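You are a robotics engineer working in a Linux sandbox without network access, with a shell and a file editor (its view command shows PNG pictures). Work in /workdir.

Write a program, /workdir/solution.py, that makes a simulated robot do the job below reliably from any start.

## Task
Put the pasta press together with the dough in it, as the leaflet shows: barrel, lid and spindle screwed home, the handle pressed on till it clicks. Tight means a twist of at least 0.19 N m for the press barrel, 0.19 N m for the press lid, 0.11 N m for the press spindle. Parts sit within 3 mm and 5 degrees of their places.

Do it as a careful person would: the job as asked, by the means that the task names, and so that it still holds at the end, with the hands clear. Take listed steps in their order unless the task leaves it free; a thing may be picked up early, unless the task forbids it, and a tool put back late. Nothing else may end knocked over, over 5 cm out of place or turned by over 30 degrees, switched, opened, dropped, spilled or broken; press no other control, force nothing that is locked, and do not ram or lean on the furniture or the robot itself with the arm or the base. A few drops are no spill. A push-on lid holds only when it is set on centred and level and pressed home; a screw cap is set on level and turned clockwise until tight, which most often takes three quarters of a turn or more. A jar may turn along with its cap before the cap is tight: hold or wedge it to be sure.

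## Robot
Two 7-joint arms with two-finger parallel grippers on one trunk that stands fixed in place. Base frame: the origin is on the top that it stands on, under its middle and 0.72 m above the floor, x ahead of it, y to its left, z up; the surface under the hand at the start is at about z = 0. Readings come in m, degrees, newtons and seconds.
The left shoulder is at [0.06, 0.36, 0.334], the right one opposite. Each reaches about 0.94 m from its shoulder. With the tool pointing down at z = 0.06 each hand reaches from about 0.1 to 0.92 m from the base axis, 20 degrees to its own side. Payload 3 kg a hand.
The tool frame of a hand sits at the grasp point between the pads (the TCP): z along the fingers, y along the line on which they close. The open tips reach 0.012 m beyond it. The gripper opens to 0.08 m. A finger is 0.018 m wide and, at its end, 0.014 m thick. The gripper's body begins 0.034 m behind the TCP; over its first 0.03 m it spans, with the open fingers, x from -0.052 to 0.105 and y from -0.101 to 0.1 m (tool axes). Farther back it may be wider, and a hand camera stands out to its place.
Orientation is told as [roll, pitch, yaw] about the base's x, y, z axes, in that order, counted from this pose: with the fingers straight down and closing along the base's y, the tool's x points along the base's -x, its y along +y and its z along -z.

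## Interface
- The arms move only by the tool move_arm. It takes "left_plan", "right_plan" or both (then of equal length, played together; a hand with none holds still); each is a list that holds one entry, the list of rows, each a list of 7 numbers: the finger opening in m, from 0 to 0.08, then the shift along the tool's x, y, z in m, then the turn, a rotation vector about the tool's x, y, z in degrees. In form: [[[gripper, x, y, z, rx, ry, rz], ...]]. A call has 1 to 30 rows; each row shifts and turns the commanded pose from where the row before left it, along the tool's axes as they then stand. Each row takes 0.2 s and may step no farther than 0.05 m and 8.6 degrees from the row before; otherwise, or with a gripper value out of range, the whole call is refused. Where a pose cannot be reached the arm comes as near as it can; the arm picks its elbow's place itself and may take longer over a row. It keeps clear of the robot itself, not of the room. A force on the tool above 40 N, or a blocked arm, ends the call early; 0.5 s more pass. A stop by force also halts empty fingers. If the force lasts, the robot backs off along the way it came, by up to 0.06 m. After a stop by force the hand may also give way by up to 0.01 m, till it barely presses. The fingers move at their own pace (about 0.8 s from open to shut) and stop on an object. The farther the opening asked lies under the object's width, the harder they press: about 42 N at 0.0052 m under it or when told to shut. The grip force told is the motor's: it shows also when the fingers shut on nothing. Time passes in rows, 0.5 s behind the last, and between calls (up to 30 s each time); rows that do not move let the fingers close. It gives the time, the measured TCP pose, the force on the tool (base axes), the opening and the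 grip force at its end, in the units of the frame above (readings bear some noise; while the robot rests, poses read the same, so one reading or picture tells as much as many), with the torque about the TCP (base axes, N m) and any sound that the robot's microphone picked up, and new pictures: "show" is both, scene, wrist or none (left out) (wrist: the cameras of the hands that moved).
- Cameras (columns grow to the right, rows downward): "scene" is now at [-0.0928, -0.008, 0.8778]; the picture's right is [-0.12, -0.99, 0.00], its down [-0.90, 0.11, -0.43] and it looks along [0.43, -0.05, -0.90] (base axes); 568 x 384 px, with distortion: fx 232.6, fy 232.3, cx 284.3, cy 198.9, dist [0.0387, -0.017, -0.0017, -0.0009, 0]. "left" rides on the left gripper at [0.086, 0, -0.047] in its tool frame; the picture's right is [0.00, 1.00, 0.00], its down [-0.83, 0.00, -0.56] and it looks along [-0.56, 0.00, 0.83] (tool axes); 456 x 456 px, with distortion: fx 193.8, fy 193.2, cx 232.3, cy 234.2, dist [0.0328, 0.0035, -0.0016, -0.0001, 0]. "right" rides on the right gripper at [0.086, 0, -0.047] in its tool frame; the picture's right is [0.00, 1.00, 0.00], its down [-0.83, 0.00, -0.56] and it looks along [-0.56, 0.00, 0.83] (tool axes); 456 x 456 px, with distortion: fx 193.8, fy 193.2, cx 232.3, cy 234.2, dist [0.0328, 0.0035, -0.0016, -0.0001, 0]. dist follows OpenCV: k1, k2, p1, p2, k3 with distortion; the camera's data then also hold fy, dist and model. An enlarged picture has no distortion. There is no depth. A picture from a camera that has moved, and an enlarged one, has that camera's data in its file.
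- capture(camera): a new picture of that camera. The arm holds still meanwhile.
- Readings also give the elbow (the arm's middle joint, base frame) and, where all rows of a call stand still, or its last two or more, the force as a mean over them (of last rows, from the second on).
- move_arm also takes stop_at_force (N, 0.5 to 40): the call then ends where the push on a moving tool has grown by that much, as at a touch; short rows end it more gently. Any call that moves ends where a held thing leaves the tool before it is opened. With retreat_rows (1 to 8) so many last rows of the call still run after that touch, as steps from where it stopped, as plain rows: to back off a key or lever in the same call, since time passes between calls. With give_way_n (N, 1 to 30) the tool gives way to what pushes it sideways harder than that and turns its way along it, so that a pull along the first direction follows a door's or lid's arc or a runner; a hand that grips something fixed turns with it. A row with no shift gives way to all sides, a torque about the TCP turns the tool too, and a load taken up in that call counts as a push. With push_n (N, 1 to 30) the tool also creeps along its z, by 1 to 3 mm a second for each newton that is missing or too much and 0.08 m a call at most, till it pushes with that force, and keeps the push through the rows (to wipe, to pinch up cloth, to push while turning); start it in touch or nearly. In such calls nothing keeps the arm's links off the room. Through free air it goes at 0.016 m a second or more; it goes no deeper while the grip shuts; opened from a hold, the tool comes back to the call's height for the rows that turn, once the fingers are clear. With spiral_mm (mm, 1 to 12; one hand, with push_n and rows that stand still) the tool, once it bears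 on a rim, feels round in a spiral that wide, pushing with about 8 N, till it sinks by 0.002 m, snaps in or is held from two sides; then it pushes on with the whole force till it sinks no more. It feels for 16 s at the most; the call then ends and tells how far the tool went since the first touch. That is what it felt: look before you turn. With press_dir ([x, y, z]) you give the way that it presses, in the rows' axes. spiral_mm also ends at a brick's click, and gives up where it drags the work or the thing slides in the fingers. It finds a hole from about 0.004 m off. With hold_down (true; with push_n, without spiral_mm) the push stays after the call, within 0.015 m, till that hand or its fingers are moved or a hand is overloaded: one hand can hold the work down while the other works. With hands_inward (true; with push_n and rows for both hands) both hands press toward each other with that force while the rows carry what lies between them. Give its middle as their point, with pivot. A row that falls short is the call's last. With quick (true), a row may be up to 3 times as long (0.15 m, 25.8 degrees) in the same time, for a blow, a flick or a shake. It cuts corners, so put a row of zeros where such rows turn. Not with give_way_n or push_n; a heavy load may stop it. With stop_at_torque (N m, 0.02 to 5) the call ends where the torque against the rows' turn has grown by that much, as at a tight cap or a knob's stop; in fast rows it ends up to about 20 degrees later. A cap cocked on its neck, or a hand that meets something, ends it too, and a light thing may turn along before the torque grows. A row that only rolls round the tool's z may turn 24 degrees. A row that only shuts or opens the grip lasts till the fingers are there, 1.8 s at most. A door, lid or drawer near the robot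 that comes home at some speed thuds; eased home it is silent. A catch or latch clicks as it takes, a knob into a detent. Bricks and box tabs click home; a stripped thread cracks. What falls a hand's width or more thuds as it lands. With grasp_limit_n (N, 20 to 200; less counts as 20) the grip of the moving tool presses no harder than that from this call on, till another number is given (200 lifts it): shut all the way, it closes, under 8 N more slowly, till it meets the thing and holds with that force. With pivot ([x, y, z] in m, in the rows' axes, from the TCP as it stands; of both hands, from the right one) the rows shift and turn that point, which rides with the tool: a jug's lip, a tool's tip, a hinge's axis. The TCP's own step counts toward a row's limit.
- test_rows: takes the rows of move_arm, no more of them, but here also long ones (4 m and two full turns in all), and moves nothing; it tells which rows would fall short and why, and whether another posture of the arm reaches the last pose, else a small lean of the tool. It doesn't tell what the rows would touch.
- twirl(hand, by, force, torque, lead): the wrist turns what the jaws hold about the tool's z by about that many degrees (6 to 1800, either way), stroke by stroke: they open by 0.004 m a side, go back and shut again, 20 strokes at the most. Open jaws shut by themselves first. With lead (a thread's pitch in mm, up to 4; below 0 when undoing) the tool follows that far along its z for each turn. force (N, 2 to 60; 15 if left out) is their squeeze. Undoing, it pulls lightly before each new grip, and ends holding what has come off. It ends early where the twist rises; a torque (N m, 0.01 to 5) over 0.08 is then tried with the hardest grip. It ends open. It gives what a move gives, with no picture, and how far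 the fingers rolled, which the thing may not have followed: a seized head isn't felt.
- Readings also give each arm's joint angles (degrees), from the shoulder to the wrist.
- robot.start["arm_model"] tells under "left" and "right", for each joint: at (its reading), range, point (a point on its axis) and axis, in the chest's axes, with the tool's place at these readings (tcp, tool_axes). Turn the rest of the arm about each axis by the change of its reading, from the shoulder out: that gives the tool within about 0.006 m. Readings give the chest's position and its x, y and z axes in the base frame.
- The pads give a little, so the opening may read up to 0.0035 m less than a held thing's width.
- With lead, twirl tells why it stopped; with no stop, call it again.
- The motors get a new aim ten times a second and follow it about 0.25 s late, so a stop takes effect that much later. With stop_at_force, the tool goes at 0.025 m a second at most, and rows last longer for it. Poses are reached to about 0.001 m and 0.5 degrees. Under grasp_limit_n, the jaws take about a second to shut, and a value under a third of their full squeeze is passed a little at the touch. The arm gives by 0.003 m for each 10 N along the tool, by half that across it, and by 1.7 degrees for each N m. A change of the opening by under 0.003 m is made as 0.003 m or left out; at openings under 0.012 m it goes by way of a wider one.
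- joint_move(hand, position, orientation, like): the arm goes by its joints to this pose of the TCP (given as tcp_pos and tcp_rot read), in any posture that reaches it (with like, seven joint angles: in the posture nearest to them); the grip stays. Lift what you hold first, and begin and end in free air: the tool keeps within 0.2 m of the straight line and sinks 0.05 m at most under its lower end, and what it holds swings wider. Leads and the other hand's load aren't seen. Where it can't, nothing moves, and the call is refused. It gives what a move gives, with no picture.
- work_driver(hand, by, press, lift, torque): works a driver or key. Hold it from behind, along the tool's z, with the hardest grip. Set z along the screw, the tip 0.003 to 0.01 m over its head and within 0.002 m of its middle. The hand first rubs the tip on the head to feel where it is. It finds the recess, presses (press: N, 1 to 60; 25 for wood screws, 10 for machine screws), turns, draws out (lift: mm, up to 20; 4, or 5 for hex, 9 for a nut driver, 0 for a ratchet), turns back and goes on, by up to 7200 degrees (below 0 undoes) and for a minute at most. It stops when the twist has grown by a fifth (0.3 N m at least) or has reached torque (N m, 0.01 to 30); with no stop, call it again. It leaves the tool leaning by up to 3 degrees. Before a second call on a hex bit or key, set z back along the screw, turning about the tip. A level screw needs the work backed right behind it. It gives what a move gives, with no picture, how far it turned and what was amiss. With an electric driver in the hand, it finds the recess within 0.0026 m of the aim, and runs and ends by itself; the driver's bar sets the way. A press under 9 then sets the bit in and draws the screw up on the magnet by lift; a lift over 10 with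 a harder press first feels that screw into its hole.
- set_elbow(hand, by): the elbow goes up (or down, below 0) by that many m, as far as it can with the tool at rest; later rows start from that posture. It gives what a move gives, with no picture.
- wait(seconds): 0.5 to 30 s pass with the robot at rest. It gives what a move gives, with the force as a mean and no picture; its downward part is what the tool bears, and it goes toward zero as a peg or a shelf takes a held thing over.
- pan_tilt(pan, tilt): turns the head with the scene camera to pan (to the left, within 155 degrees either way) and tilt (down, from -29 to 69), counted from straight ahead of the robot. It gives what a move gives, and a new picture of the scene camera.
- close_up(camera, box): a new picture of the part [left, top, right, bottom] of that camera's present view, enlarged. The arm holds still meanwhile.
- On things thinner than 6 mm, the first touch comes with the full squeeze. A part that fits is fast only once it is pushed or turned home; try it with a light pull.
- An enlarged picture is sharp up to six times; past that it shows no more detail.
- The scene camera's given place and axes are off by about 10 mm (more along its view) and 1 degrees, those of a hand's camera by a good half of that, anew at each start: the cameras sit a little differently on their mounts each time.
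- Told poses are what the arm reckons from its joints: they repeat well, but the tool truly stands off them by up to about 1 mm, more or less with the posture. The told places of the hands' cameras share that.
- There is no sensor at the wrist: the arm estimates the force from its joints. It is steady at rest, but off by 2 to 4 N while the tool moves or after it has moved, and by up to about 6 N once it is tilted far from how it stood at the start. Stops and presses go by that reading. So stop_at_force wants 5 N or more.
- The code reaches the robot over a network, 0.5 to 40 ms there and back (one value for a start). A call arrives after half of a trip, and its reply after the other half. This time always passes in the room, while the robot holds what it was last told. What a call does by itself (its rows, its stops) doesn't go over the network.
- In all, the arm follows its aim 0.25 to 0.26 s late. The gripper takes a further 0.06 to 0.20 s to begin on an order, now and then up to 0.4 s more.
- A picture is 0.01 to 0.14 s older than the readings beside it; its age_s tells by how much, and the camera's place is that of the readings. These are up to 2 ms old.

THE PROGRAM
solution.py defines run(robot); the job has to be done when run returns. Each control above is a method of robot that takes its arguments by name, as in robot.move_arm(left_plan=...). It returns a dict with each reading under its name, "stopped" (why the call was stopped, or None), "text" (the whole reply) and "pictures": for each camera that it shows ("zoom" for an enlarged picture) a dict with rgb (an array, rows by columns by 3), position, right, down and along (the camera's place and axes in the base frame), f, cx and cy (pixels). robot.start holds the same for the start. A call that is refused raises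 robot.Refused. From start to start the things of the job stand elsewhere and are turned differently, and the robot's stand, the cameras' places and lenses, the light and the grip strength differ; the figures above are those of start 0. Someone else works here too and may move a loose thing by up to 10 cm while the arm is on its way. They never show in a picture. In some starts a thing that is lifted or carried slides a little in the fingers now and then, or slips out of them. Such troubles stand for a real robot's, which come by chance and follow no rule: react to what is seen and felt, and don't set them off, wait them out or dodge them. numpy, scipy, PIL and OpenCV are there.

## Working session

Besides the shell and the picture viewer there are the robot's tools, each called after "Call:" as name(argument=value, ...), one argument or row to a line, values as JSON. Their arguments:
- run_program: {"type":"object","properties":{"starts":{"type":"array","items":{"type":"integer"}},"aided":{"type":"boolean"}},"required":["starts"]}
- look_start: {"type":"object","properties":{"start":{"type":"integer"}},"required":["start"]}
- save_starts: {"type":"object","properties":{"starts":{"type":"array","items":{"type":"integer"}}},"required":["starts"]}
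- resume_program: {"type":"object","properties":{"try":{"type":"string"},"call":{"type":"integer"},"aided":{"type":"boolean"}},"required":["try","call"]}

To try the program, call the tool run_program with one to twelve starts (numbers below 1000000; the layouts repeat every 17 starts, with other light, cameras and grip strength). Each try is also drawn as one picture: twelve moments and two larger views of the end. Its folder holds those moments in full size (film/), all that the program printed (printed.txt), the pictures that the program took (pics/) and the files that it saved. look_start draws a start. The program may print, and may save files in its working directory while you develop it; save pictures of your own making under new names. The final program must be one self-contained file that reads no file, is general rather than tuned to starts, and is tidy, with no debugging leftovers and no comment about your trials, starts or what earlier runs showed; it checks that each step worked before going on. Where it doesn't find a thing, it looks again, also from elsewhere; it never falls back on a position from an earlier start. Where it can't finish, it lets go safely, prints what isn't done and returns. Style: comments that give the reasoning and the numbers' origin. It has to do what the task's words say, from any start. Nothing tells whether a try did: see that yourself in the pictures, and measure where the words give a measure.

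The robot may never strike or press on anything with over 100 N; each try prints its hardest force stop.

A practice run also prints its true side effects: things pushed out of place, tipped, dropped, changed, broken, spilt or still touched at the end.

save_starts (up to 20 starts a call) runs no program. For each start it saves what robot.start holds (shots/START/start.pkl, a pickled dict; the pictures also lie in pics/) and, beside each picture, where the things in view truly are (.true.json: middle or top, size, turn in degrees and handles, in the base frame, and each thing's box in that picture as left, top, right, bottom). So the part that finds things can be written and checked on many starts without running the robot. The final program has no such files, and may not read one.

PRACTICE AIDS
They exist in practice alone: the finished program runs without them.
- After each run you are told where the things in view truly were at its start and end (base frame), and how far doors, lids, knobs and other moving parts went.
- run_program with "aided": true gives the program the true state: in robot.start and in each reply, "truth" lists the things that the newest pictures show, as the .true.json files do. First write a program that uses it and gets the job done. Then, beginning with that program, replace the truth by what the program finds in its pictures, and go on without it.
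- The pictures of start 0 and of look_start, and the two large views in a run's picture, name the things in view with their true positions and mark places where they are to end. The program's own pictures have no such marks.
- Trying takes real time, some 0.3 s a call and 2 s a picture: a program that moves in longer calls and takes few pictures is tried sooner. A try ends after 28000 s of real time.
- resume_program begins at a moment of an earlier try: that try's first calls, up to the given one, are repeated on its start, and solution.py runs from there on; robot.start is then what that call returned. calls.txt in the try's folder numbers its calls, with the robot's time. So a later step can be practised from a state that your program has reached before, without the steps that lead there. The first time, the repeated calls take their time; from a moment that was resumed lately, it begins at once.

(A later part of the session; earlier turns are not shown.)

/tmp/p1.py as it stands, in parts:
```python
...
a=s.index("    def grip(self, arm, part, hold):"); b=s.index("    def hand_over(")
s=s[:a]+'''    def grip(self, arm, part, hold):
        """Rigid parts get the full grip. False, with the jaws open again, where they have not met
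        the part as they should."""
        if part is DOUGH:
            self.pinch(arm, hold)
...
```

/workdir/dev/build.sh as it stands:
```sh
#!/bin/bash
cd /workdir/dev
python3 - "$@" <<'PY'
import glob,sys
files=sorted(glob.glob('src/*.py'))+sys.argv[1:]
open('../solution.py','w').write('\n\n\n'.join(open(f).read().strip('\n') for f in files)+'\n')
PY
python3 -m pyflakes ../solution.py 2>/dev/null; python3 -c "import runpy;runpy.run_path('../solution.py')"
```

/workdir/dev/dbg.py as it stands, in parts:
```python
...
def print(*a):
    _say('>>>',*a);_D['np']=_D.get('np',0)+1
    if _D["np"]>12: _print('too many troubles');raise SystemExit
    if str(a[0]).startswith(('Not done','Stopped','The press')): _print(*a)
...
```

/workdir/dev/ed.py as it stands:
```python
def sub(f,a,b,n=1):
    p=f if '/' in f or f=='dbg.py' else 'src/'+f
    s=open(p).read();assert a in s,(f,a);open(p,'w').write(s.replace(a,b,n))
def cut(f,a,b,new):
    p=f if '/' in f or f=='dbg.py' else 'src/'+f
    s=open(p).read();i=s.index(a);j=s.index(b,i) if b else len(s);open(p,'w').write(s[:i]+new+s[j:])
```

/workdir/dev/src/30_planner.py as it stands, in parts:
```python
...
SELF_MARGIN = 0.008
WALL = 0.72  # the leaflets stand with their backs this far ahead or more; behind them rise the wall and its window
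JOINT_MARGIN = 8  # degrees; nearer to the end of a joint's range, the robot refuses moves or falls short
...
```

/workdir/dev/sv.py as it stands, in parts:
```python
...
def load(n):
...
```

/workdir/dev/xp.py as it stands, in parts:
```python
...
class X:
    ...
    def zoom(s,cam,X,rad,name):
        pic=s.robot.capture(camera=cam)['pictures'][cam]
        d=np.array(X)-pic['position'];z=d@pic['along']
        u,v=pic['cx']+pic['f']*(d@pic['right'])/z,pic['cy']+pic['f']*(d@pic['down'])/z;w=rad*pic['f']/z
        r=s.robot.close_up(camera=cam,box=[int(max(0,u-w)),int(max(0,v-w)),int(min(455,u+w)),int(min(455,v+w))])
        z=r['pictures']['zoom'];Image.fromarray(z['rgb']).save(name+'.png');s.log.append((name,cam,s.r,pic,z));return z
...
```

View /tmp/a.png

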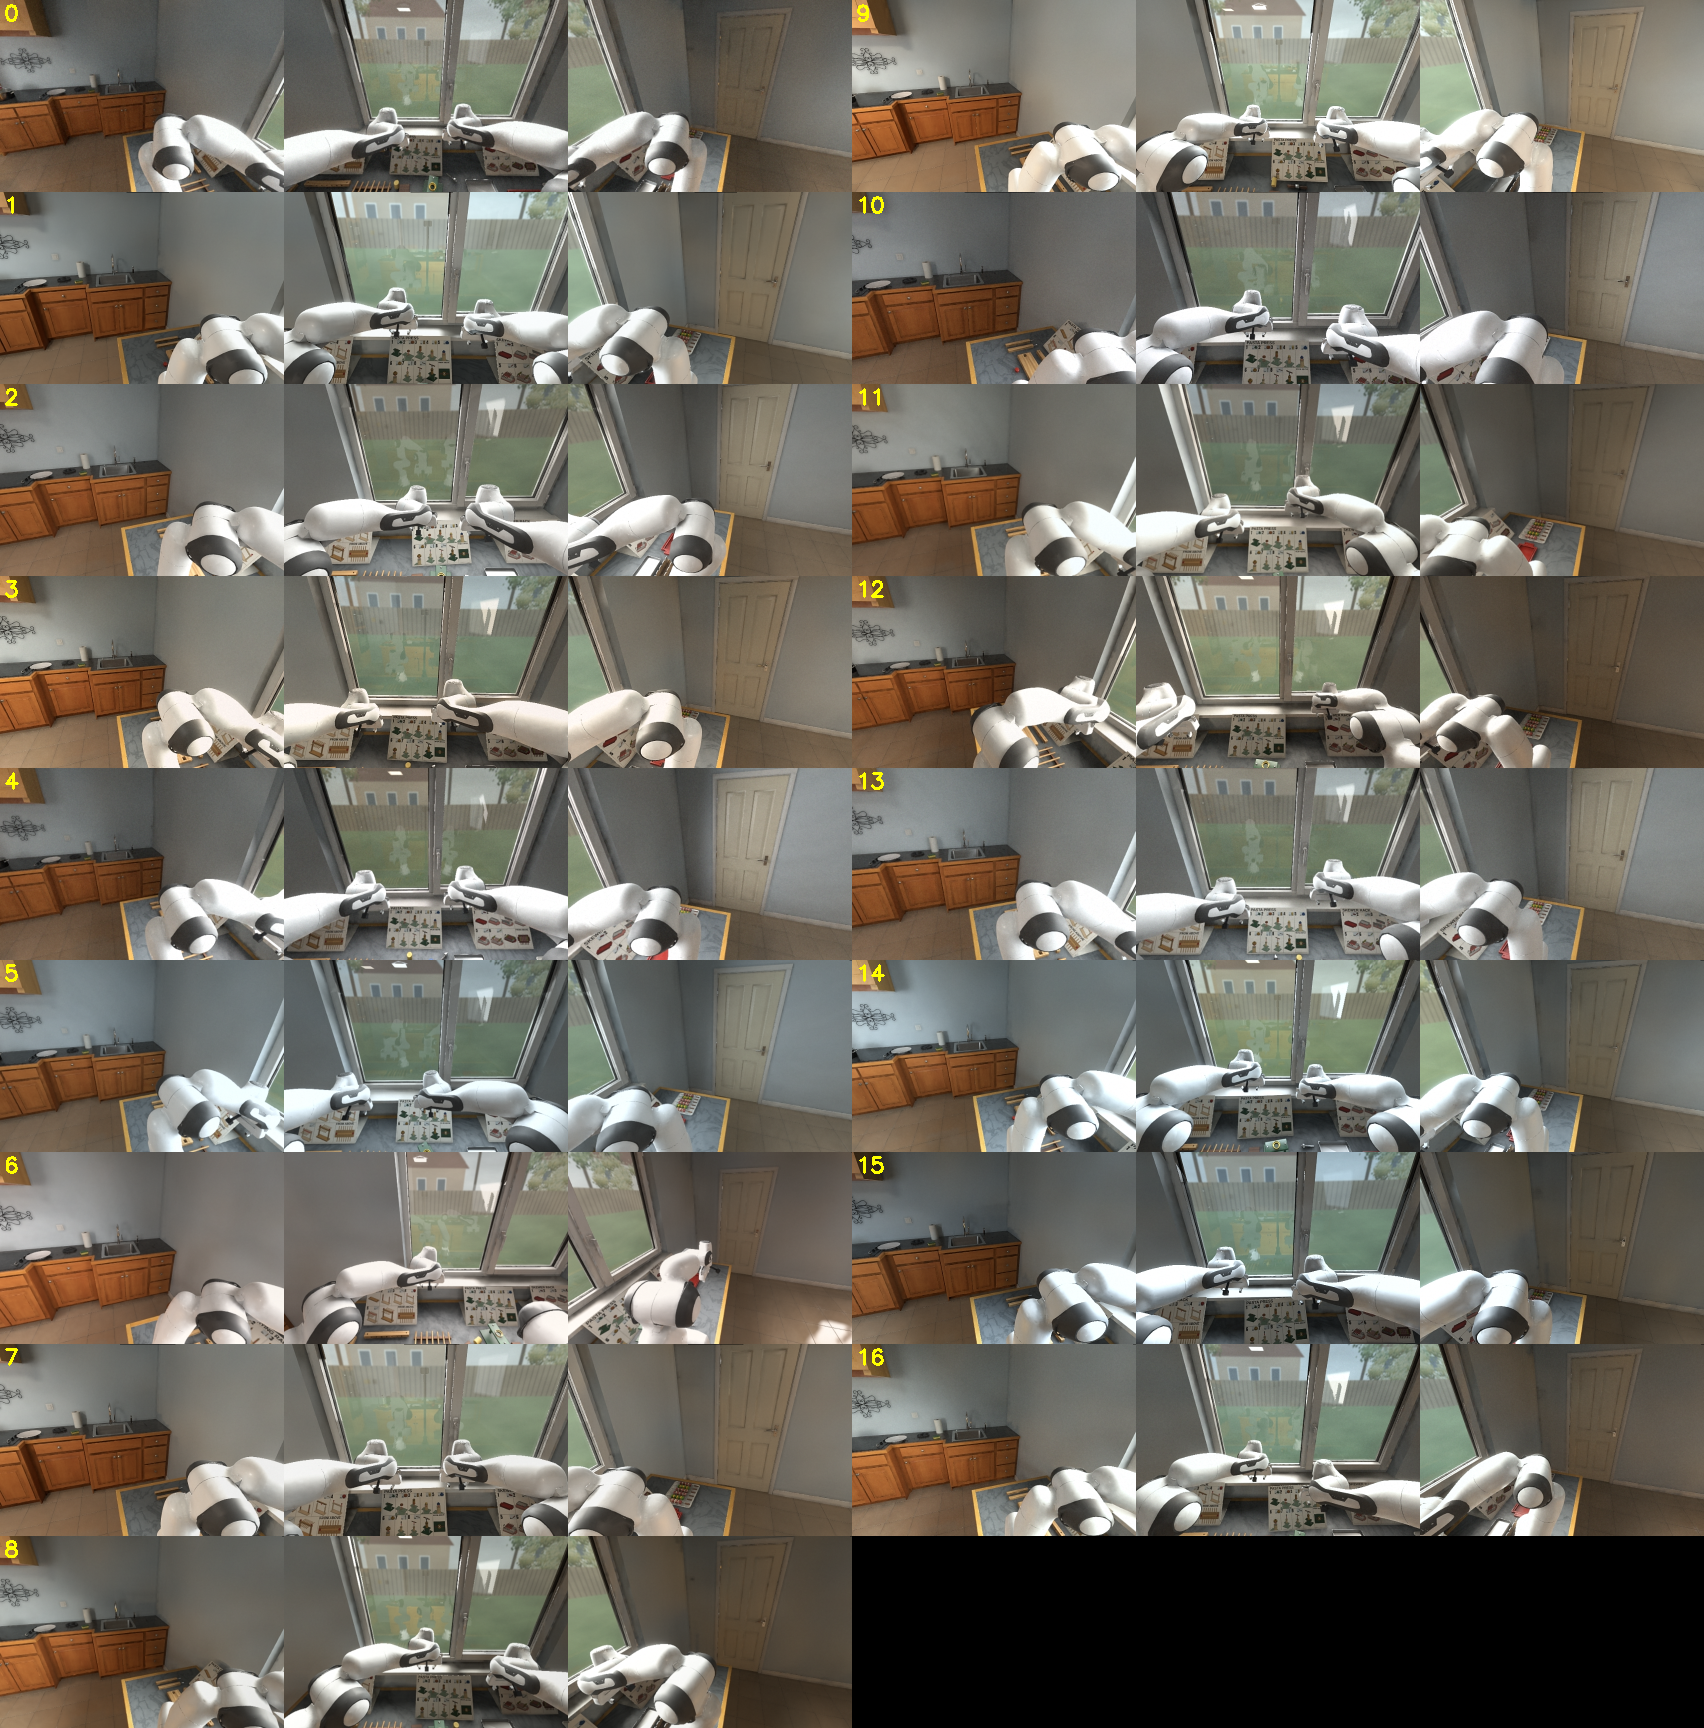

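```bash
cd /workdir; python3 - <<'EOF'
import cv2,glob,json,numpy as np
out=[]
for s in (6,4,12):
    d=glob.glob(f'/workdir/runs/06[23]_start{s}/pics')[0]
    im=cv2.imread(d+'/004_scene.png');c=json.load(open(d+'/004_scene.json'))
    if s==6: print({k:c[k] for k in c if k!='rgb'})
    R=np.array([c['right'],c['down'],c['along']]);K=np.array([[c.get('fx',c.get('f')),0,c['cx']],[0,c.get('fy',c.get('f')),c['cy']],[0,0,1]])
    big=cv2.resize(im,None,fx=3,fy=3,interpolation=cv2.INTER_CUBIC)
    for x,col in ((0.72,(0,0,255)),(0.76,(0,255,0)),(0.80,(255,0,0))):
        P=np.c_[np.full(60,x),np.linspace(-.9,.9,60),np.zeros(60)]
        px=cv2.projectPoints((P-c['position'])@R.T,np.zeros(3),np.zeros(3),K,np.array(c['dist'],float))[0][:,0]
        for u in px: cv2.circle(big,tuple(int(v*3+1) for v in u),2,col,-1)
    out.append(big[380:760,250:1450])
cv2.imwrite('/tmp/a.png',np.vstack(out))
EOF
```

```text
{'position': [-0.0733, -0.0003, 0.8976], 'right': [-0.0025, -1.0, 0.0], 'down': [-0.7656, 0.0019, -0.6433], 'along': [0.6433, -0.0016, -0.7656], 'f': 231.1, 'cx': 284.3, 'cy': 198.9, 'fy': 230.8, 'dist': [0.0387, -0.017, -0.0017, -0.0009, 0], 'model': 'radial', 'age_s': 0.037}
```

View /tmp/a.png

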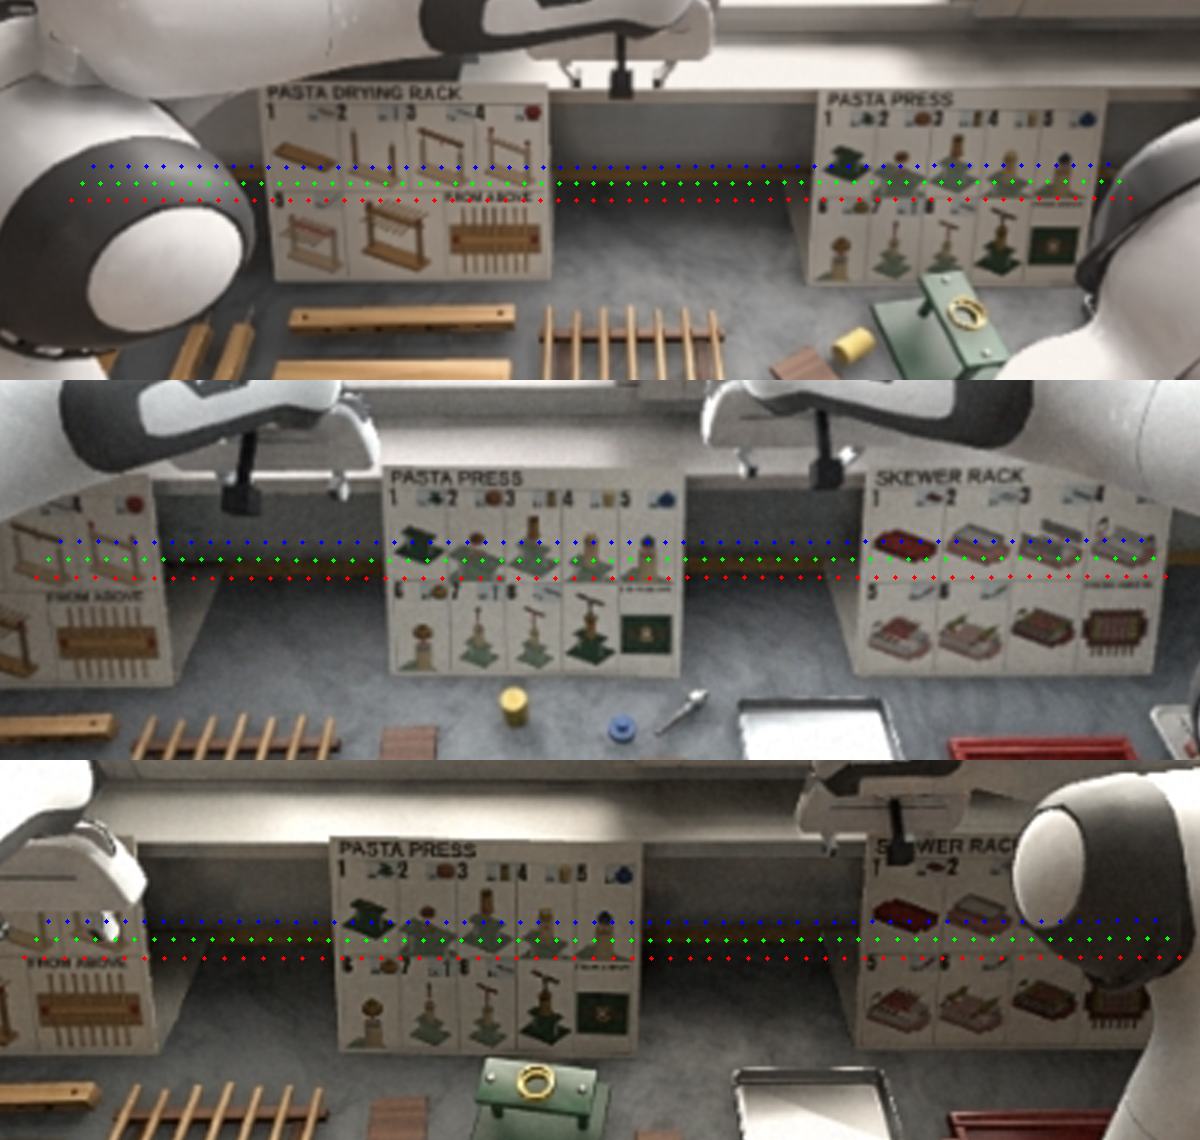

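```bash
cd /workdir/dev; PYTHONPATH=. python3 - <<'EOF'
from ed import sub
sub('30_planner.py', "WALL = 0.72  # the leaflets stand with their backs this far ahead or more; behind them rise the wall and its window",
 "WALL = 0.72  # the arms keep short of this: the wall rises from the table's back edge, 0.78 m ahead, give or take 0.02")
EOF
./build.sh; awk 'length>120' ../solution.py; cp ../solution.py final_c.py; diff final_b.py final_c.py | cut -c1-60; grep -nE "#" ../solution.py | grep -iE "\b(runs?|starts?|trials?|tries|showed|seen|was found|used to|once|no longer|now)\b" | cut -c1-150
```

```text
253c253
< WALL = 0.72  # the leaflets stand with their backs this fa
---
> WALL = 0.72  # the arms keep short of this: the wall rises
98:# The chain is robot.start["arm_model"] wound back to a straight, upright arm
542:            # The two lines along which the eye grazes the outer face that starts here.
1477:        self.hole = None  # which way the hole in the handle faces, once that has been looked at
2132:# from about 7 N on; 1.3 N hold its 60 g, and 4 N mean that the jaws have run past their aim.
2329:        arm.held, stops, turns = None, 0, 0.0  # it is the thread that holds it from now on
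2399:        self.tries = 0  # to put the part down out of its present hold
```

Call:
run_program(
  starts=[18706,18712,18715,18701,18702,18705,18707,18708,18709,18711,18716,18723],
)

```text
start 18706: the program ran to its end; ended at 1107 s after 627 calls; force stops 0; side effects: none; picture: runs/064_start18706/film.png
truly, at the start (base frame, m): pasta press stand middle [0.407, -0.504, 0.055], turned 7.0 degrees; bronze pasta die middle [0.196, -0.362, 0.008], turned -153.0 degrees; pasta dough middle [0.406, -0.378, 0.017], turned -150.0 degrees; press piston middle [0.267, -0.59, 0.013], turned -103.0 degrees; press barrel middle [0.192, -0.278, 0.026], turned 176.0 degrees; press lid middle [0.281, -0.669, 0.017], turned 103.0 degrees; press spindle middle [0.169, -0.625, 0.01], turned -110.0 degrees; press handle middle [0.188, -0.486, 0.01], turned 170.0 degrees; rack handle middle [0.209, -0.78, 0.045], turned 0.0 degrees; rack handle middle [0.209, -0.9, 0.045], turned 0.0 degrees; notched rail middle [0.267, -0.84, 0.036], turned -90.0 degrees; drying rod middle [0.355, -0.061, 0.017], turned -90.0 degrees; drying rod middle [0.351, -0.021, 0.017], turned -90.0 degrees; rail holder middle [0.265, -0.84, 0.01], turned -90.0 degrees; drying rod middle [0.346, 0.019, 0.017], turned -90.0 degrees; drying rod middle [0.353, 0.059, 0.017], turned -90.0 degrees
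truly, at the end (base frame, m): pasta press stand middle [0.407, -0.504, 0.055], turned 7.0 degrees; press barrel middle [0.407, -0.504, 0.148], turned -45.0 degrees; press lid middle [0.407, -0.504, 0.201], turned 133.0 degrees; press spindle middle [0.407, -0.504, 0.241], turned -95.0 degrees; press handle middle [0.407, -0.504, 0.286], turned 85.0 degrees
The press is together.

start 18712: the program ran to its end; ended at 1644 s after 1039 calls; force stops 0; side effects: none; picture: runs/064_start18712/film.png
truly, at the start (base frame, m): pasta press stand middle [0.417, 0.072, 0.055], turned -99.0 degrees; bronze pasta die middle [0.25, 0.272, 0.008], turned -176.0 degrees; pasta dough middle [0.314, 0.234, 0.025], turned 91.0 degrees; press piston middle [0.244, -0.106, 0.013], turned -110.0 degrees; press barrel middle [0.07, 0.219, 0.026], turned -153.0 degrees; press lid middle [0.272, 0.133, 0.017], turned 119.0 degrees; press spindle middle [0.272, -0.006, 0.011], turned -28.0 degrees; press handle middle [0.126, -0.022, 0.01], turned -43.0 degrees; drying rod middle [0.355, 0.489, 0.017], turned -90.0 degrees; drying rod middle [0.348, 0.449, 0.017], turned -90.0 degrees; drying rod middle [0.351, 0.529, 0.017], turned -90.0 degrees; drying rod middle [0.35, 0.409, 0.017], turned -90.0 degrees; rod rest middle [0.35, 0.488, 0.01], turned -90.0 degrees; skewer rack leaflet middle [0.649, -0.58, 0.118], turned -90.0 degrees; drying rod middle [0.346, 0.569, 0.017], turned -90.0 degrees; drying rod middle [0.345, 0.369, 0.017], turned -90.0 degrees
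truly, at the end (base frame, m): pasta press stand middle [0.417, 0.072, 0.055], turned -99.0 degrees; bronze pasta die middle [0.417, 0.072, 0.11], turned 70.0 degrees; pasta dough middle [0.314, 0.234, 0.025], turned 91.0 degrees; press piston middle [0.244, -0.106, 0.013], turned -110.0 degrees; press barrel middle [0.623, -0.059, 0.027], turned 125.0 degrees; press lid middle [0.272, 0.133, 0.017], turned 119.0 degrees; press spindle middle [0.272, -0.006, 0.011], turned -28.0 degrees; press handle middle [0.126, -0.022, 0.01], turned -43.0 degrees
barrel: no hand can take it
barrel: the barrel has slid in the fingers
barrel: the barrel has slipped out of the fingers
barrel: the barrel has slipped out of the fingers
barrel: the barrel is not where it was
barrel: the barrel is not where it was
barrel: no hand can take it
barrel: no hand can take it
barrel: the barrel is not where it was
barrel: no hand can take it
barrel: no hand can take it
barrel: no hand can take it
barrel: no hand can take it
barrel: no hand can take it
barrel: no hand can take it
barrel: no hand can take it
Not done: barrel, dough, piston, lid, spindle, handle

start 18715: the program ran to its end; ended at 1127 s after 613 calls; force stops 0; side effects: none; picture: runs/064_start18715/film.png
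truly, at the start (base frame, m): pasta press stand middle [0.326, -0.02, 0.055], turned -81.0 degrees; bronze pasta die middle [0.099, 0.044, 0.008], turned 89.0 degrees; pasta dough middle [0.298, 0.134, 0.025], turned 45.0 degrees; press piston middle [0.094, 0.184, 0.013], turned 77.0 degrees; press barrel middle [0.196, 0.143, 0.026], turned 99.0 degrees; press lid middle [0.27, -0.212, 0.017], turned 12.0 degrees; press spindle middle [0.126, -0.178, 0.011], turned 98.0 degrees; press handle middle [0.145, -0.051, 0.01], turned -150.0 degrees; drying rod middle [0.35, 0.309, 0.017], turned -90.0 degrees; drying rod middle [0.345, 0.269, 0.017], turned -90.0 degrees; drying rod middle [0.348, 0.349, 0.017], turned -90.0 degrees; drying rod middle [0.355, 0.389, 0.017], turned -90.0 degrees; dough board middle [0.42, 0.16, 0.005], turned -86.0 degrees; rod rest middle [0.35, 0.388, 0.01], turned -90.0 degrees; drying rod middle [0.351, 0.429, 0.017], turned -90.0 degrees; drying rod middle [0.346, 0.469, 0.017], turned -90.0 degrees
truly, at the end (base frame, m): pasta press stand middle [0.326, -0.02, 0.055], turned -82.0 degrees; pasta dough middle [0.324, -0.022, 0.143], turned 1.0 degrees; press piston middle [0.326, -0.02, 0.181], turned 161.0 degrees; press barrel middle [0.326, -0.02, 0.148], turned 146.0 degrees; press lid middle [0.326, -0.02, 0.201], turned 37.0 degrees; press spindle middle [0.326, -0.02, 0.241], turned 31.0 degrees; press handle middle [0.326, -0.02, 0.286], turned -152.0 degrees
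die: the fingers met something on the way to the die
barrel: the barrel is not where it was
barrel: the barrel has slipped out of the fingers
dough: the dough has slipped out of the fingers
The press is together.

start 18701: the program ran to its end; ended at 918 s after 499 calls; force stops 0; side effects: none; picture: runs/064_start18701/film.png
truly, at the start (base frame, m): pasta press stand middle [0.413, 0.015, 0.055], turned -175.0 degrees; bronze pasta die middle [0.127, 0.097, 0.008], turned 121.0 degrees; pasta dough middle [0.456, -0.104, 0.025], turned 119.0 degrees; press piston middle [0.102, -0.008, 0.013], turned 5.0 degrees; press barrel middle [0.267, 0.146, 0.026], turned 98.0 degrees; press lid middle [0.233, -0.218, 0.017], turned -118.0 degrees; press spindle middle [0.183, -0.174, 0.011], turned -83.0 degrees; press handle middle [0.132, -0.095, 0.01], turned -169.0 degrees; drip pan middle [0.428, -0.39, 0.013], turned -90.0 degrees; pasta press leaflet middle [0.654, 0.042, 0.118], turned -90.0 degrees; notched rail middle [0.322, -0.39, 0.036], turned -90.0 degrees; spindle holder middle [0.36, -0.18, 0.018], turned -90.0 degrees; notched rail middle [0.267, -0.39, 0.036], turned -90.0 degrees; rack handle middle [0.209, -0.33, 0.045], turned 0.0 degrees; rail holder middle [0.265, -0.39, 0.01], turned -90.0 degrees; dough board middle [0.42, 0.16, 0.005], turned -86.0 degrees
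truly, at the end (base frame, m): pasta press stand middle [0.413, 0.014, 0.055], turned -176.0 degrees; press barrel middle [0.413, 0.014, 0.148], turned -72.0 degrees; press lid middle [0.413, 0.014, 0.201], turned -113.0 degrees; press spindle middle [0.413, 0.014, 0.241], turned 108.0 degrees; press handle middle [0.413, 0.014, 0.286], turned -71.0 degrees
piston: the piston has slipped out of the fingers
spindle: the spindle has slipped out of the fingers
The press is together.

start 18702: the program ran to its end; ended at 820 s after 468 calls; force stops 0; side effects: none; picture: runs/064_start18702/film.png
truly, at the start (base frame, m): pasta press stand middle [0.385, -0.088, 0.055], turned -3.0 degrees; bronze pasta die middle [0.247, -0.211, 0.008], turned 175.0 degrees; pasta dough middle [0.272, 0.025, 0.025], turned 173.0 degrees; press piston middle [0.161, -0.266, 0.013], turned -140.0 degrees; press barrel middle [0.182, -0.027, 0.026], turned 180.0 degrees; press lid middle [0.258, -0.29, 0.017], turned -119.0 degrees; press spindle middle [0.425, -0.228, 0.01], turned 174.0 degrees; press handle middle [0.1, -0.173, 0.01], turned 18.0 degrees; dough board middle [0.42, 0.06, 0.005], turned -86.0 degrees; pasta press leaflet middle [0.635, -0.105, 0.118], turned -87.0 degrees; drying rod middle [0.345, 0.169, 0.017], turned -90.0 degrees; drying rod middle [0.35, 0.209, 0.017], turned -90.0 degrees; drying rod middle [0.348, 0.249, 0.017], turned -90.0 degrees; drying rod middle [0.355, 0.289, 0.017], turned -90.0 degrees; drip pan middle [0.428, -0.49, 0.013], turned -90.0 degrees; notched rail middle [0.322, -0.49, 0.036], turned -90.0 degrees
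truly, at the end (base frame, m): pasta press stand middle [0.385, -0.088, 0.055], turned -4.0 degrees; press barrel middle [0.385, -0.088, 0.148], turned 83.0 degrees; press lid middle [0.385, -0.088, 0.201], turned -63.0 degrees; press spindle middle [0.385, -0.088, 0.241], turned -12.0 degrees; press handle middle [0.385, -0.088, 0.286], turned 75.0 degrees
handle: the handle does not go in
The press is together.

start 18705: the program ran to its end; ended at 906 s after 524 calls; force stops 0; side effects: pp dough broken; picture: runs/064_start18705/film.png
truly, at the start (base frame, m): pasta press stand middle [0.401, -0.011, 0.055], turned -153.0 degrees; bronze pasta die middle [0.172, 0.139, 0.008], turned -144.0 degrees; pasta dough middle [0.302, 0.203, 0.025], turned -61.0 degrees; press piston middle [0.135, -0.092, 0.013], turned 92.0 degrees; press barrel middle [0.159, 0.02, 0.026], turned 1.0 degrees; press lid middle [0.063, -0.133, 0.017], turned -94.0 degrees; press spindle middle [0.256, 0.092, 0.011], turned 142.0 degrees; press handle middle [0.25, -0.063, 0.01], turned 93.0 degrees; pasta press leaflet middle [0.647, 0.005, 0.118], turned -91.0 degrees; drying rod middle [0.355, 0.389, 0.017], turned -90.0 degrees; drying rod middle [0.351, 0.429, 0.017], turned -90.0 degrees; drying rod middle [0.346, 0.469, 0.017], turned -90.0 degrees; drying rod middle [0.348, 0.349, 0.017], turned -90.0 degrees; rod rest middle [0.35, 0.388, 0.01], turned -90.0 degrees; drying rod middle [0.353, 0.509, 0.017], turned -90.0 degrees; drying rod middle [0.35, 0.309, 0.017], turned -90.0 degrees
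truly, at the end (base frame, m): pasta press stand middle [0.401, -0.011, 0.055], turned -153.0 degrees; bronze pasta die middle [0.401, -0.011, 0.11], turned 116.0 degrees; pasta dough middle [0.399, -0.009, 0.143], turned -68.0 degrees; press piston middle [0.402, -0.011, 0.181], turned 120.0 degrees; press barrel middle [0.401, -0.011, 0.148], turned -34.0 degrees; press lid middle [0.401, -0.011, 0.201], turned -97.0 degrees; press spindle middle [0.401, -0.011, 0.241], turned -30.0 degrees; press handle middle [0.401, -0.011, 0.286], turned -120.0 degrees
die: the die is not where it was
The press is together.

start 18707: the program ran to its end; ended at 913 s after 483 calls; force stops 0; side effects: none; picture: runs/064_start18707/film.png
truly, at the start (base frame, m): pasta press stand middle [0.36, -0.01, 0.055], turned -90.0 degrees; bronze pasta die middle [0.061, 0.075, 0.008], turned 148.0 degrees; pasta dough middle [0.483, 0.108, 0.017], turned 13.0 degrees; press piston middle [0.209, 0.131, 0.013], turned 161.0 degrees; press barrel middle [0.169, -0.063, 0.026], turned -56.0 degrees; press lid middle [0.247, -0.199, 0.017], turned -6.0 degrees; press spindle middle [0.483, -0.019, 0.011], turned 163.0 degrees; press handle middle [0.321, 0.173, 0.01], turned -129.0 degrees; drip pan middle [0.428, -0.39, 0.013], turned -90.0 degrees; spindle holder middle [0.36, -0.18, 0.018], turned -90.0 degrees; pasta press leaflet middle [0.652, 0.074, 0.118], turned -88.0 degrees; notched rail middle [0.322, -0.39, 0.036], turned -90.0 degrees; dough board middle [0.435, 0.187, 0.005], turned -77.0 degrees; drying rod middle [0.35, 0.309, 0.017], turned -90.0 degrees; notched rail middle [0.267, -0.39, 0.036], turned -90.0 degrees; drying rod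 middle [0.348, 0.349, 0.017], turned -90.0 degrees
truly, at the end (base frame, m): pasta press stand middle [0.359, -0.011, 0.055], turned -92.0 degrees; bronze pasta die middle [0.359, -0.011, 0.11], turned 131.0 degrees; pasta dough middle [0.357, -0.011, 0.143], turned 136.0 degrees; press piston middle [0.359, -0.011, 0.181], turned 132.0 degrees; press barrel middle [0.359, -0.011, 0.148], turned -45.0 degrees; press lid middle [0.359, -0.011, 0.201], turned 27.0 degrees; press spindle middle [0.359, -0.011, 0.241], turned -25.0 degrees; press handle middle [0.359, -0.011, 0.286], turned 155.0 degrees
die: the die is not where it was
The press is together.

start 18708: the program ran to its end; ended at 1422 s after 745 calls; force stops 0; side effects: none; picture: runs/064_start18708/film.png
truly, at the start (base frame, m): pasta press stand middle [0.36, -0.085, 0.055], turned 180.0 degrees; bronze pasta die middle [0.304, 0.069, 0.008], turned -113.0 degrees; pasta dough middle [0.433, -0.201, 0.025], turned -29.0 degrees; press piston middle [0.178, 0.096, 0.013], turned 12.0 degrees; press barrel middle [0.144, 0.006, 0.026], turned -163.0 degrees; press lid middle [0.261, -0.306, 0.017], turned -29.0 degrees; press spindle middle [0.077, -0.122, 0.01], turned 157.0 degrees; press handle middle [0.187, -0.183, 0.01], turned -178.0 degrees; drip pan middle [0.428, -0.49, 0.013], turned -90.0 degrees; notched rail middle [0.322, -0.49, 0.036], turned -90.0 degrees; spindle holder middle [0.36, -0.28, 0.018], turned -90.0 degrees; pasta press leaflet middle [0.609, -0.138, 0.118], turned -91.0 degrees; notched rail middle [0.267, -0.49, 0.036], turned -90.0 degrees; rail holder middle [0.265, -0.49, 0.01], turned -90.0 degrees; dough board middle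 [0.42, 0.06, 0.005], turned -86.0 degrees; drying rod middle [0.345, 0.169, 0.017], turned -90.0 degrees
truly, at the end (base frame, m): pasta press stand middle [0.36, -0.085, 0.055], turned 179.0 degrees; pasta dough middle [0.36, -0.087, 0.143], turned 18.0 degrees; press piston middle [0.36, -0.085, 0.181], turned -65.0 degrees; press barrel middle [0.36, -0.085, 0.148], turned 144.0 degrees; press lid middle [0.36, -0.085, 0.201], turned -44.0 degrees; press spindle middle [0.36, -0.085, 0.241], turned -85.0 degrees; press handle middle [0.36, -0.085, 0.286], turned 94.0 degrees
barrel: the barrel is not where it was
barrel: the barrel has slipped out of the fingers
barrel: the right arm falls short
dough: the dough has slipped out of the fingers
dough: the dough has slipped out of the fingers
dough: the dough is not where it was
dough: no hand can take it
lid: the lid has slipped out of the fingers
The press is together.

start 18709: the program ran to its end; ended at 993 s after 470 calls; force stops 0; side effects: none; picture: runs/064_start18709/film.png
truly, at the start (base frame, m): pasta press stand middle [0.355, -0.122, 0.055], turned -97.0 degrees; bronze pasta die middle [0.116, -0.082, 0.008], turned 179.0 degrees; pasta dough middle [0.504, 0.034, 0.021], turned 79.0 degrees; press piston middle [0.28, 0.048, 0.013], turned 179.0 degrees; press barrel middle [0.189, 0.063, 0.026], turned -3.0 degrees; press lid middle [0.167, -0.241, 0.017], turned -64.0 degrees; press spindle middle [0.226, -0.061, 0.01], turned -148.0 degrees; press handle middle [0.48, -0.131, 0.01], turned -96.0 degrees; pasta press leaflet middle [0.641, -0.155, 0.118], turned -91.0 degrees; spindle holder middle [0.36, -0.28, 0.018], turned -90.0 degrees; drip pan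 middle [0.428, -0.49, 0.013], turned -90.0 degrees; dough board middle [0.418, 0.03, 0.005], turned -94.0 degrees; drying rod middle [0.35, 0.209, 0.017], turned -90.0 degrees; drying rod middle [0.345, 0.169, 0.017], turned -90.0 degrees; drying rod middle [0.348, 0.249, 0.017], turned -90.0 degrees; drying rod middle [0.355, 0.289, 0.017], turned -90.0 degrees
truly, at the end (base frame, m): pasta press stand middle [0.355, -0.122, 0.055], turned -98.0 degrees; pasta dough middle [0.357, -0.12, 0.143], turned 143.0 degrees; press barrel middle [0.355, -0.122, 0.148], turned -38.0 degrees; press lid middle [0.355, -0.122, 0.201], turned -162.0 degrees; press spindle middle [0.355, -0.122, 0.241], turned -54.0 degrees; press handle middle [0.355, -0.122, 0.286], turned -145.0 degrees
The press is together.

start 18711: the program ran to its end; ended at 1168 s after 615 calls; force stops 0; side effects: none; picture: runs/064_start18711/film.png
truly, at the start (base frame, m): pasta press stand middle [0.41, -0.016, 0.055], turned 17.0 degrees; bronze pasta die middle [0.311, 0.132, 0.008], turned 132.0 degrees; pasta dough middle [0.385, 0.212, 0.025], turned -48.0 degrees; press piston middle [0.185, 0.216, 0.013], turned -79.0 degrees; press barrel middle [0.224, 0.106, 0.026], turned -102.0 degrees; press lid middle [0.173, -0.083, 0.017], turned 135.0 degrees; press spindle middle [0.192, -0.179, 0.011], turned 78.0 degrees; press handle middle [0.268, -0.034, 0.01], turned 86.0 degrees; dough board middle [0.42, 0.16, 0.005], turned -86.0 degrees; drying rod middle [0.35, 0.309, 0.017], turned -90.0 degrees; drying rod middle [0.345, 0.269, 0.017], turned -90.0 degrees; drying rod middle [0.348, 0.349, 0.017], turned -90.0 degrees; drying rod middle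 [0.355, 0.389, 0.017], turned -90.0 degrees; pasta press leaflet middle [0.651, 0.002, 0.118], turned -89.0 degrees; rod rest middle [0.35, 0.388, 0.01], turned -90.0 degrees; drying rod middle [0.351, 0.429, 0.017], turned -90.0 degrees
truly, at the end (base frame, m): pasta press stand middle [0.41, -0.015, 0.055], turned 16.0 degrees; bronze pasta die middle [0.41, -0.016, 0.11], turned 164.0 degrees; pasta dough middle [0.41, -0.017, 0.143], turned -49.0 degrees; press piston middle [0.411, -0.016, 0.181], turned 102.0 degrees; press barrel middle [0.41, -0.015, 0.148], turned 15.0 degrees; press lid middle [0.41, -0.015, 0.201], turned 180.0 degrees; press spindle middle [0.41, -0.015, 0.241], turned 51.0 degrees; press handle middle [0.41, -0.015, 0.286], turned 141.0 degrees
die: the die is not where it was
spindle: the fingers met something on the way to the spindle
The press is together.

start 18716: the program ran to its end; ended at 874 s after 482 calls; force stops 0; side effects: none; picture: runs/064_start18716/film.png
truly, at the start (base frame, m): pasta press stand middle [0.362, -0.135, 0.055], turned -16.0 degrees; bronze pasta die middle [0.279, 0.091, 0.008], turned 78.0 degrees; pasta dough middle [0.173, 0.096, 0.025], turned -18.0 degrees; press piston middle [0.143, -0.016, 0.013], turned 68.0 degrees; press barrel middle [0.143, -0.123, 0.026], turned 106.0 degrees; press lid middle [0.139, -0.245, 0.017], turned 36.0 degrees; press spindle middle [0.27, 0.019, 0.011], turned 65.0 degrees; press handle middle [0.215, -0.146, 0.01], turned -87.0 degrees; pasta press leaflet middle [0.612, -0.154, 0.118], turned -87.0 degrees; spindle holder middle [0.36, -0.28, 0.018], turned -90.0 degrees; dough board middle [0.42, 0.06, 0.005],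 turned -86.0 degrees; notched rail middle [0.322, -0.49, 0.036], turned -90.0 degrees; drip pan middle [0.428, -0.49, 0.013], turned -90.0 degrees; drying rod middle [0.345, 0.169, 0.017], turned -90.0 degrees; rack handle middle [0.209, -0.43, 0.045], turned 0.0 degrees; drying rod middle [0.35, 0.209, 0.017], turned -90.0 degrees
truly, at the end (base frame, m): pasta press stand middle [0.362, -0.135, 0.055], turned -17.0 degrees; bronze pasta die middle [0.362, -0.135, 0.11], turned 31.0 degrees; pasta dough middle [0.362, -0.135, 0.143], turned 10.0 degrees; press barrel middle [0.362, -0.135, 0.148], turned 57.0 degrees; press lid middle [0.362, -0.135, 0.201], turned -39.0 degrees; press spindle middle [0.362, -0.135, 0.241], turned -56.0 degrees; press handle middle [0.362, -0.135, 0.286], turned -56.0 degrees
The press is together.

start 18723: the program ran to its end; ended at 1176 s after 676 calls; force stops 0; side effects: none; picture: runs/064_start18723/film.png
truly, at the start (base frame, m): pasta press stand middle [0.407, -0.504, 0.055], turned 7.0 degrees; bronze pasta die middle [0.196, -0.362, 0.008], turned -153.0 degrees; pasta dough middle [0.406, -0.378, 0.017], turned -150.0 degrees; press piston middle [0.267, -0.59, 0.013], turned -103.0 degrees; press barrel middle [0.192, -0.278, 0.026], turned 176.0 degrees; press lid middle [0.281, -0.669, 0.017], turned 103.0 degrees; press spindle middle [0.169, -0.625, 0.01], turned -110.0 degrees; press handle middle [0.188, -0.486, 0.01], turned 170.0 degrees; rack handle middle [0.209, -0.78, 0.045], turned 0.0 degrees; rack handle middle [0.209, -0.9, 0.045], turned 0.0 degrees; drying rod middle [0.355, -0.061, 0.017], turned -90.0 degrees; drying rod middle [0.351, -0.021, 0.017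], turned -90.0 degrees; drying rod middle [0.348, -0.101, 0.017], turned -90.0 degrees; drying rod middle [0.346, 0.019, 0.017], turned -90.0 degrees; rod rest middle [0.35, -0.062, 0.01], turned -90.0 degrees; drying rod middle [0.35, -0.141, 0.017], turned -90.0 degrees
truly, at the end (base frame, m): pasta press stand middle [0.407, -0.504, 0.055], turned 7.0 degrees; press barrel middle [0.407, -0.504, 0.148], turned -37.0 degrees; press lid middle [0.407, -0.504, 0.201], turned -108.0 degrees; press spindle middle [0.407, -0.504, 0.241], turned -86.0 degrees; press handle middle [0.407, -0.504, 0.286], turned 92.0 degrees
barrel: the barrel has slipped out of the fingers
spindle: the spindle has slid in the fingers
spindle: the spindle has slipped out of the fingers
The press is together.
```

```bash
cd /workdir/runs; cmp ../solution.py ../dev/final_c.py && echo same; ls 064_start18712/pics 2>/dev/null | wc -l; awk '$2>235 && $2<400 {printf "%s:%s:%s ", $1,$2,substr($4,1,4)}' 064_start18705/calls.txt | fold -w 220; python3 -c "
import cv2
a=cv2.imread('064_start18712/film.png');cv2.imwrite('/tmp/a.png',a)"
```

```text
same
858
192:299.9:twir 193:314.9:twir 194:316.0:move 195:317.3:move 196:324.6:move 197:326.9:join 198:329.1:join 199:329.1:clos 200:332.1:move 201:332.8:move 202:333.5:move 203:334.2:move 204:335.0:move 205:335.0:clos 206:337.3:
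move 207:338.0:move 208:338.7:move 209:339.4:move 210:340.2:move 211:341.3:move 212:342.5:move 213:344.3:move 214:345.2:move 215:346.3:move 216:347.5:move 217:349.0:move 218:349.0:clos 219:352.1:join 220:352.1:clos 221:3
52.1:clos 222:353.4:move 223:354.1:move 224:354.8:move 225:355.6:move 226:355.6:clos 227:355.7:clos 228:356.9:move 229:357.6:move 230:358.4:move 231:359.1:move 232:359.1:clos 233:359.2:clos 234:360.0:move 235:360.7:move 
236:361.5:move 237:362.3:move 238:362.3:clos 239:362.4:clos 240:363.2:move 241:363.9:move 242:364.7:move 243:365.4:move 244:365.4:clos 245:365.5:clos 246:369.9:move 247:371.1:move 248:372.4:move 249:374.3:join 250:376.1:
join 251:377.5:move 252:377.5:clos 253:382.1:move 254:384.3:join 255:386.4:join 256:389.2:join 257:391.2:join 258:391.2:clos 259:394.8:move 260:395.6:move 261:396.3:move 262:397.0:move 263:397.8:move 264:397.8:clos 
```

View /tmp/a.png

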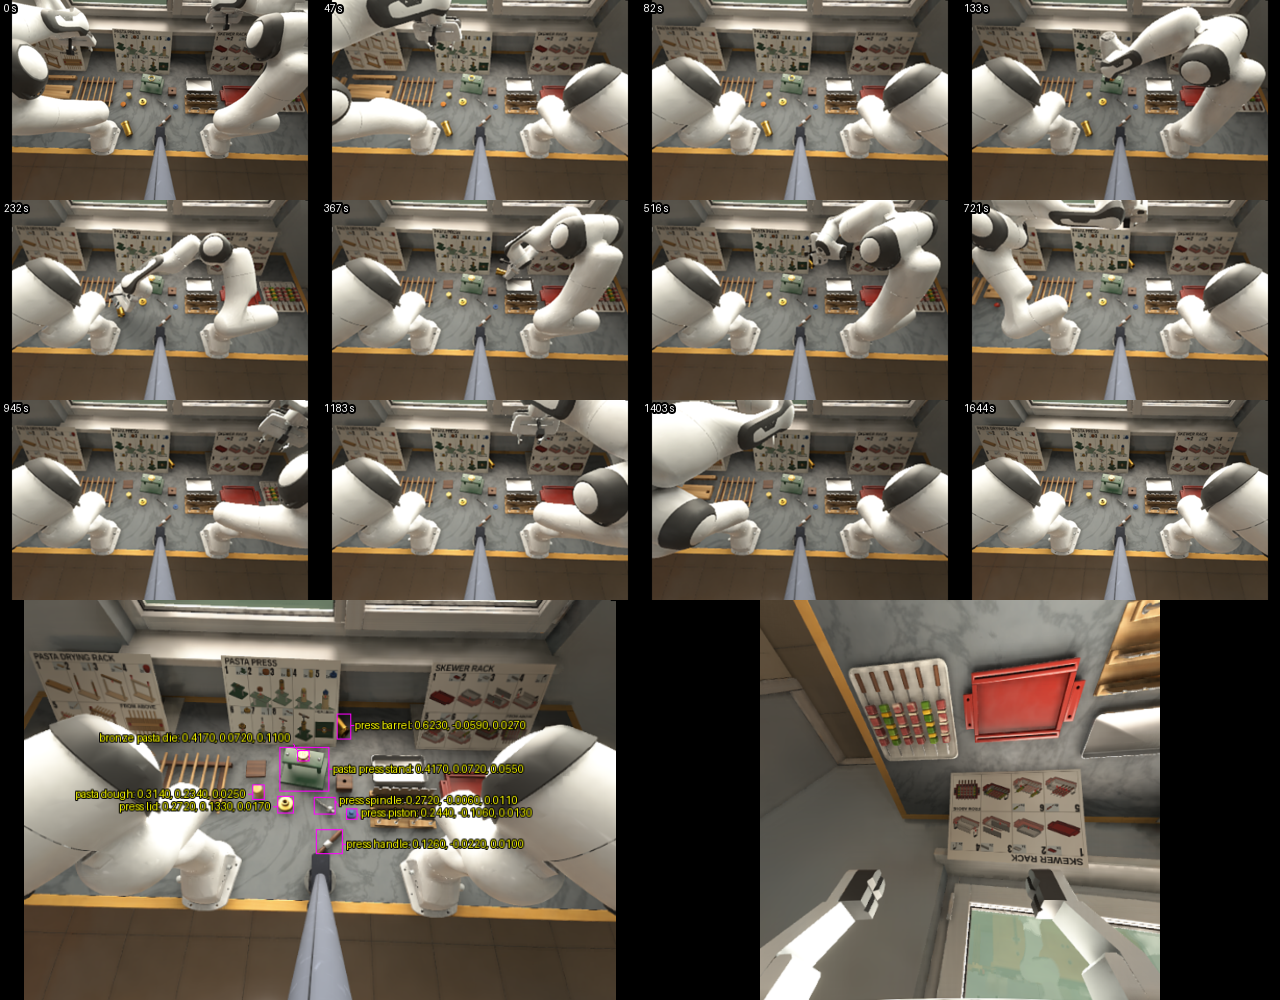

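```bash
cd /workdir/runs/064_start18712; awk '$2>200 && $2<640 {printf "%s:%d:%s ", $1,$2,substr($4,1,2)}' calls.txt | sed 's/[0-9]*:[0-9]*:mo/m/g' | fold -w 230; echo; python3 - <<'EOF'
import cv2,glob,json,numpy as np,re
calls=[l.split() for l in open('calls.txt')]
cl=[(int(c[0]),float(c[1])) for c in calls if c[3]=='close_up']
z=sorted(glob.glob('pics/*_zoom.png'),key=lambda f:int(re.findall(r'(\d+)_',f)[0]))
print(len(cl),len(z))
prev={int(c[0]):c[3] for c in calls}
sel=[(n,t,f) for (n,t),f in zip(cl,z) if 215<t<660 and prev[n-1] not in('close_up','capture')][:28]
T=[]
for n,t,f in sel:
    im=cv2.imread(f);s=180/max(im.shape[:2]);im=cv2.resize(im,None,fx=s,fy=s,interpolation=cv2.INTER_AREA)
    c=np.zeros((195,180,3),np.uint8);c[15:15+im.shape[0],:im.shape[1]]=im[:180,:180]
    p=json.load(open(f[:-3]+'json'))['position']
    cv2.putText(c,f"{t:.0f}s {p[0]:.2f},{p[1]:.2f},{p[2]:.2f}",(1,11),0,.4,(0,255,255),1);T.append(c)
while len(T)%7:T.append(T[0]*0)
cv2.imwrite('/tmp/a.png',np.vstack([np.hstack(T[i:i+7]) for i in range(0,len(T),7)]))
EOF
```

```text
128:200:jo 129:202:jo 130:204:jo 131:204:cl m m m m m m m m m m m m 144:256:jo 145:258:jo 146:258:cl m 148:285:jo 149:285:cl m m m m 154:290:cl m m m m m 160:297:cl 161:301:jo 162:304:jo 163:306:jo 164:306:cl m 166:329:jo 167:331:
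jo 168:331:cl m m m m m m m m m 178:349:jo 179:351:jo 180:353:jo 181:353:cl m m m m m 187:359:cl m m m m m m m m 196:369:wa 197:370:wa 198:371:wa m m 201:377:jo m 203:379:cl 204:381:jo 205:381:ca m 207:382:ca m 209:383:ca m 211:38
5:ca m 213:386:ca 214:388:cl m 216:397:jo 217:399:jo 218:399:cl m m m m m 224:405:cl m m m m m m m m m 234:415:cl 235:418:jo 236:419:wa 237:420:wa 238:421:wa m m 241:426:jo m 243:428:cl 244:429:jo 245:431:jo 246:433:jo 247:434:jo 
248:434:ca m 250:436:ca m 252:437:ca m 254:438:ca m 256:439:ca 257:442:cl 258:442:cl m 260:462:jo 261:463:jo m 263:464:cl m m m m 268:488:jo 269:489:jo 270:491:jo 271:491:cl m m m m m 277:518:jo 278:520:jo 279:522:jo 280:522:cl m 
m m m 285:546:jo 286:548:jo 287:550:jo 288:550:cl m 290:555:jo 291:557:jo m 293:558:cl 294:560:jo 295:562:jo 296:563:jo 297:565:jo 298:565:ca m 300:566:ca m 302:567:ca m 304:569:ca m 306:571:ca 307:574:cl 308:574:cl 309:575:cl 310
:580:jo 311:582:jo 312:584:jo 313:584:ca m 315:587:ca m 317:588:ca m 319:589:ca m 321:590:ca 322:595:cl 323:596:cl 324:598:cl 325:601:jo 326:603:jo 327:603:ca m 329:604:ca m 331:606:ca m 333:607:ca m 335:608:ca 336:615:jo 337:617:
jo 338:619:jo 339:622:jo 340:622:ca m 342:623:ca m 344:624:ca m 346:626:ca m 348:627:ca 349:629:cl 
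149 149
```

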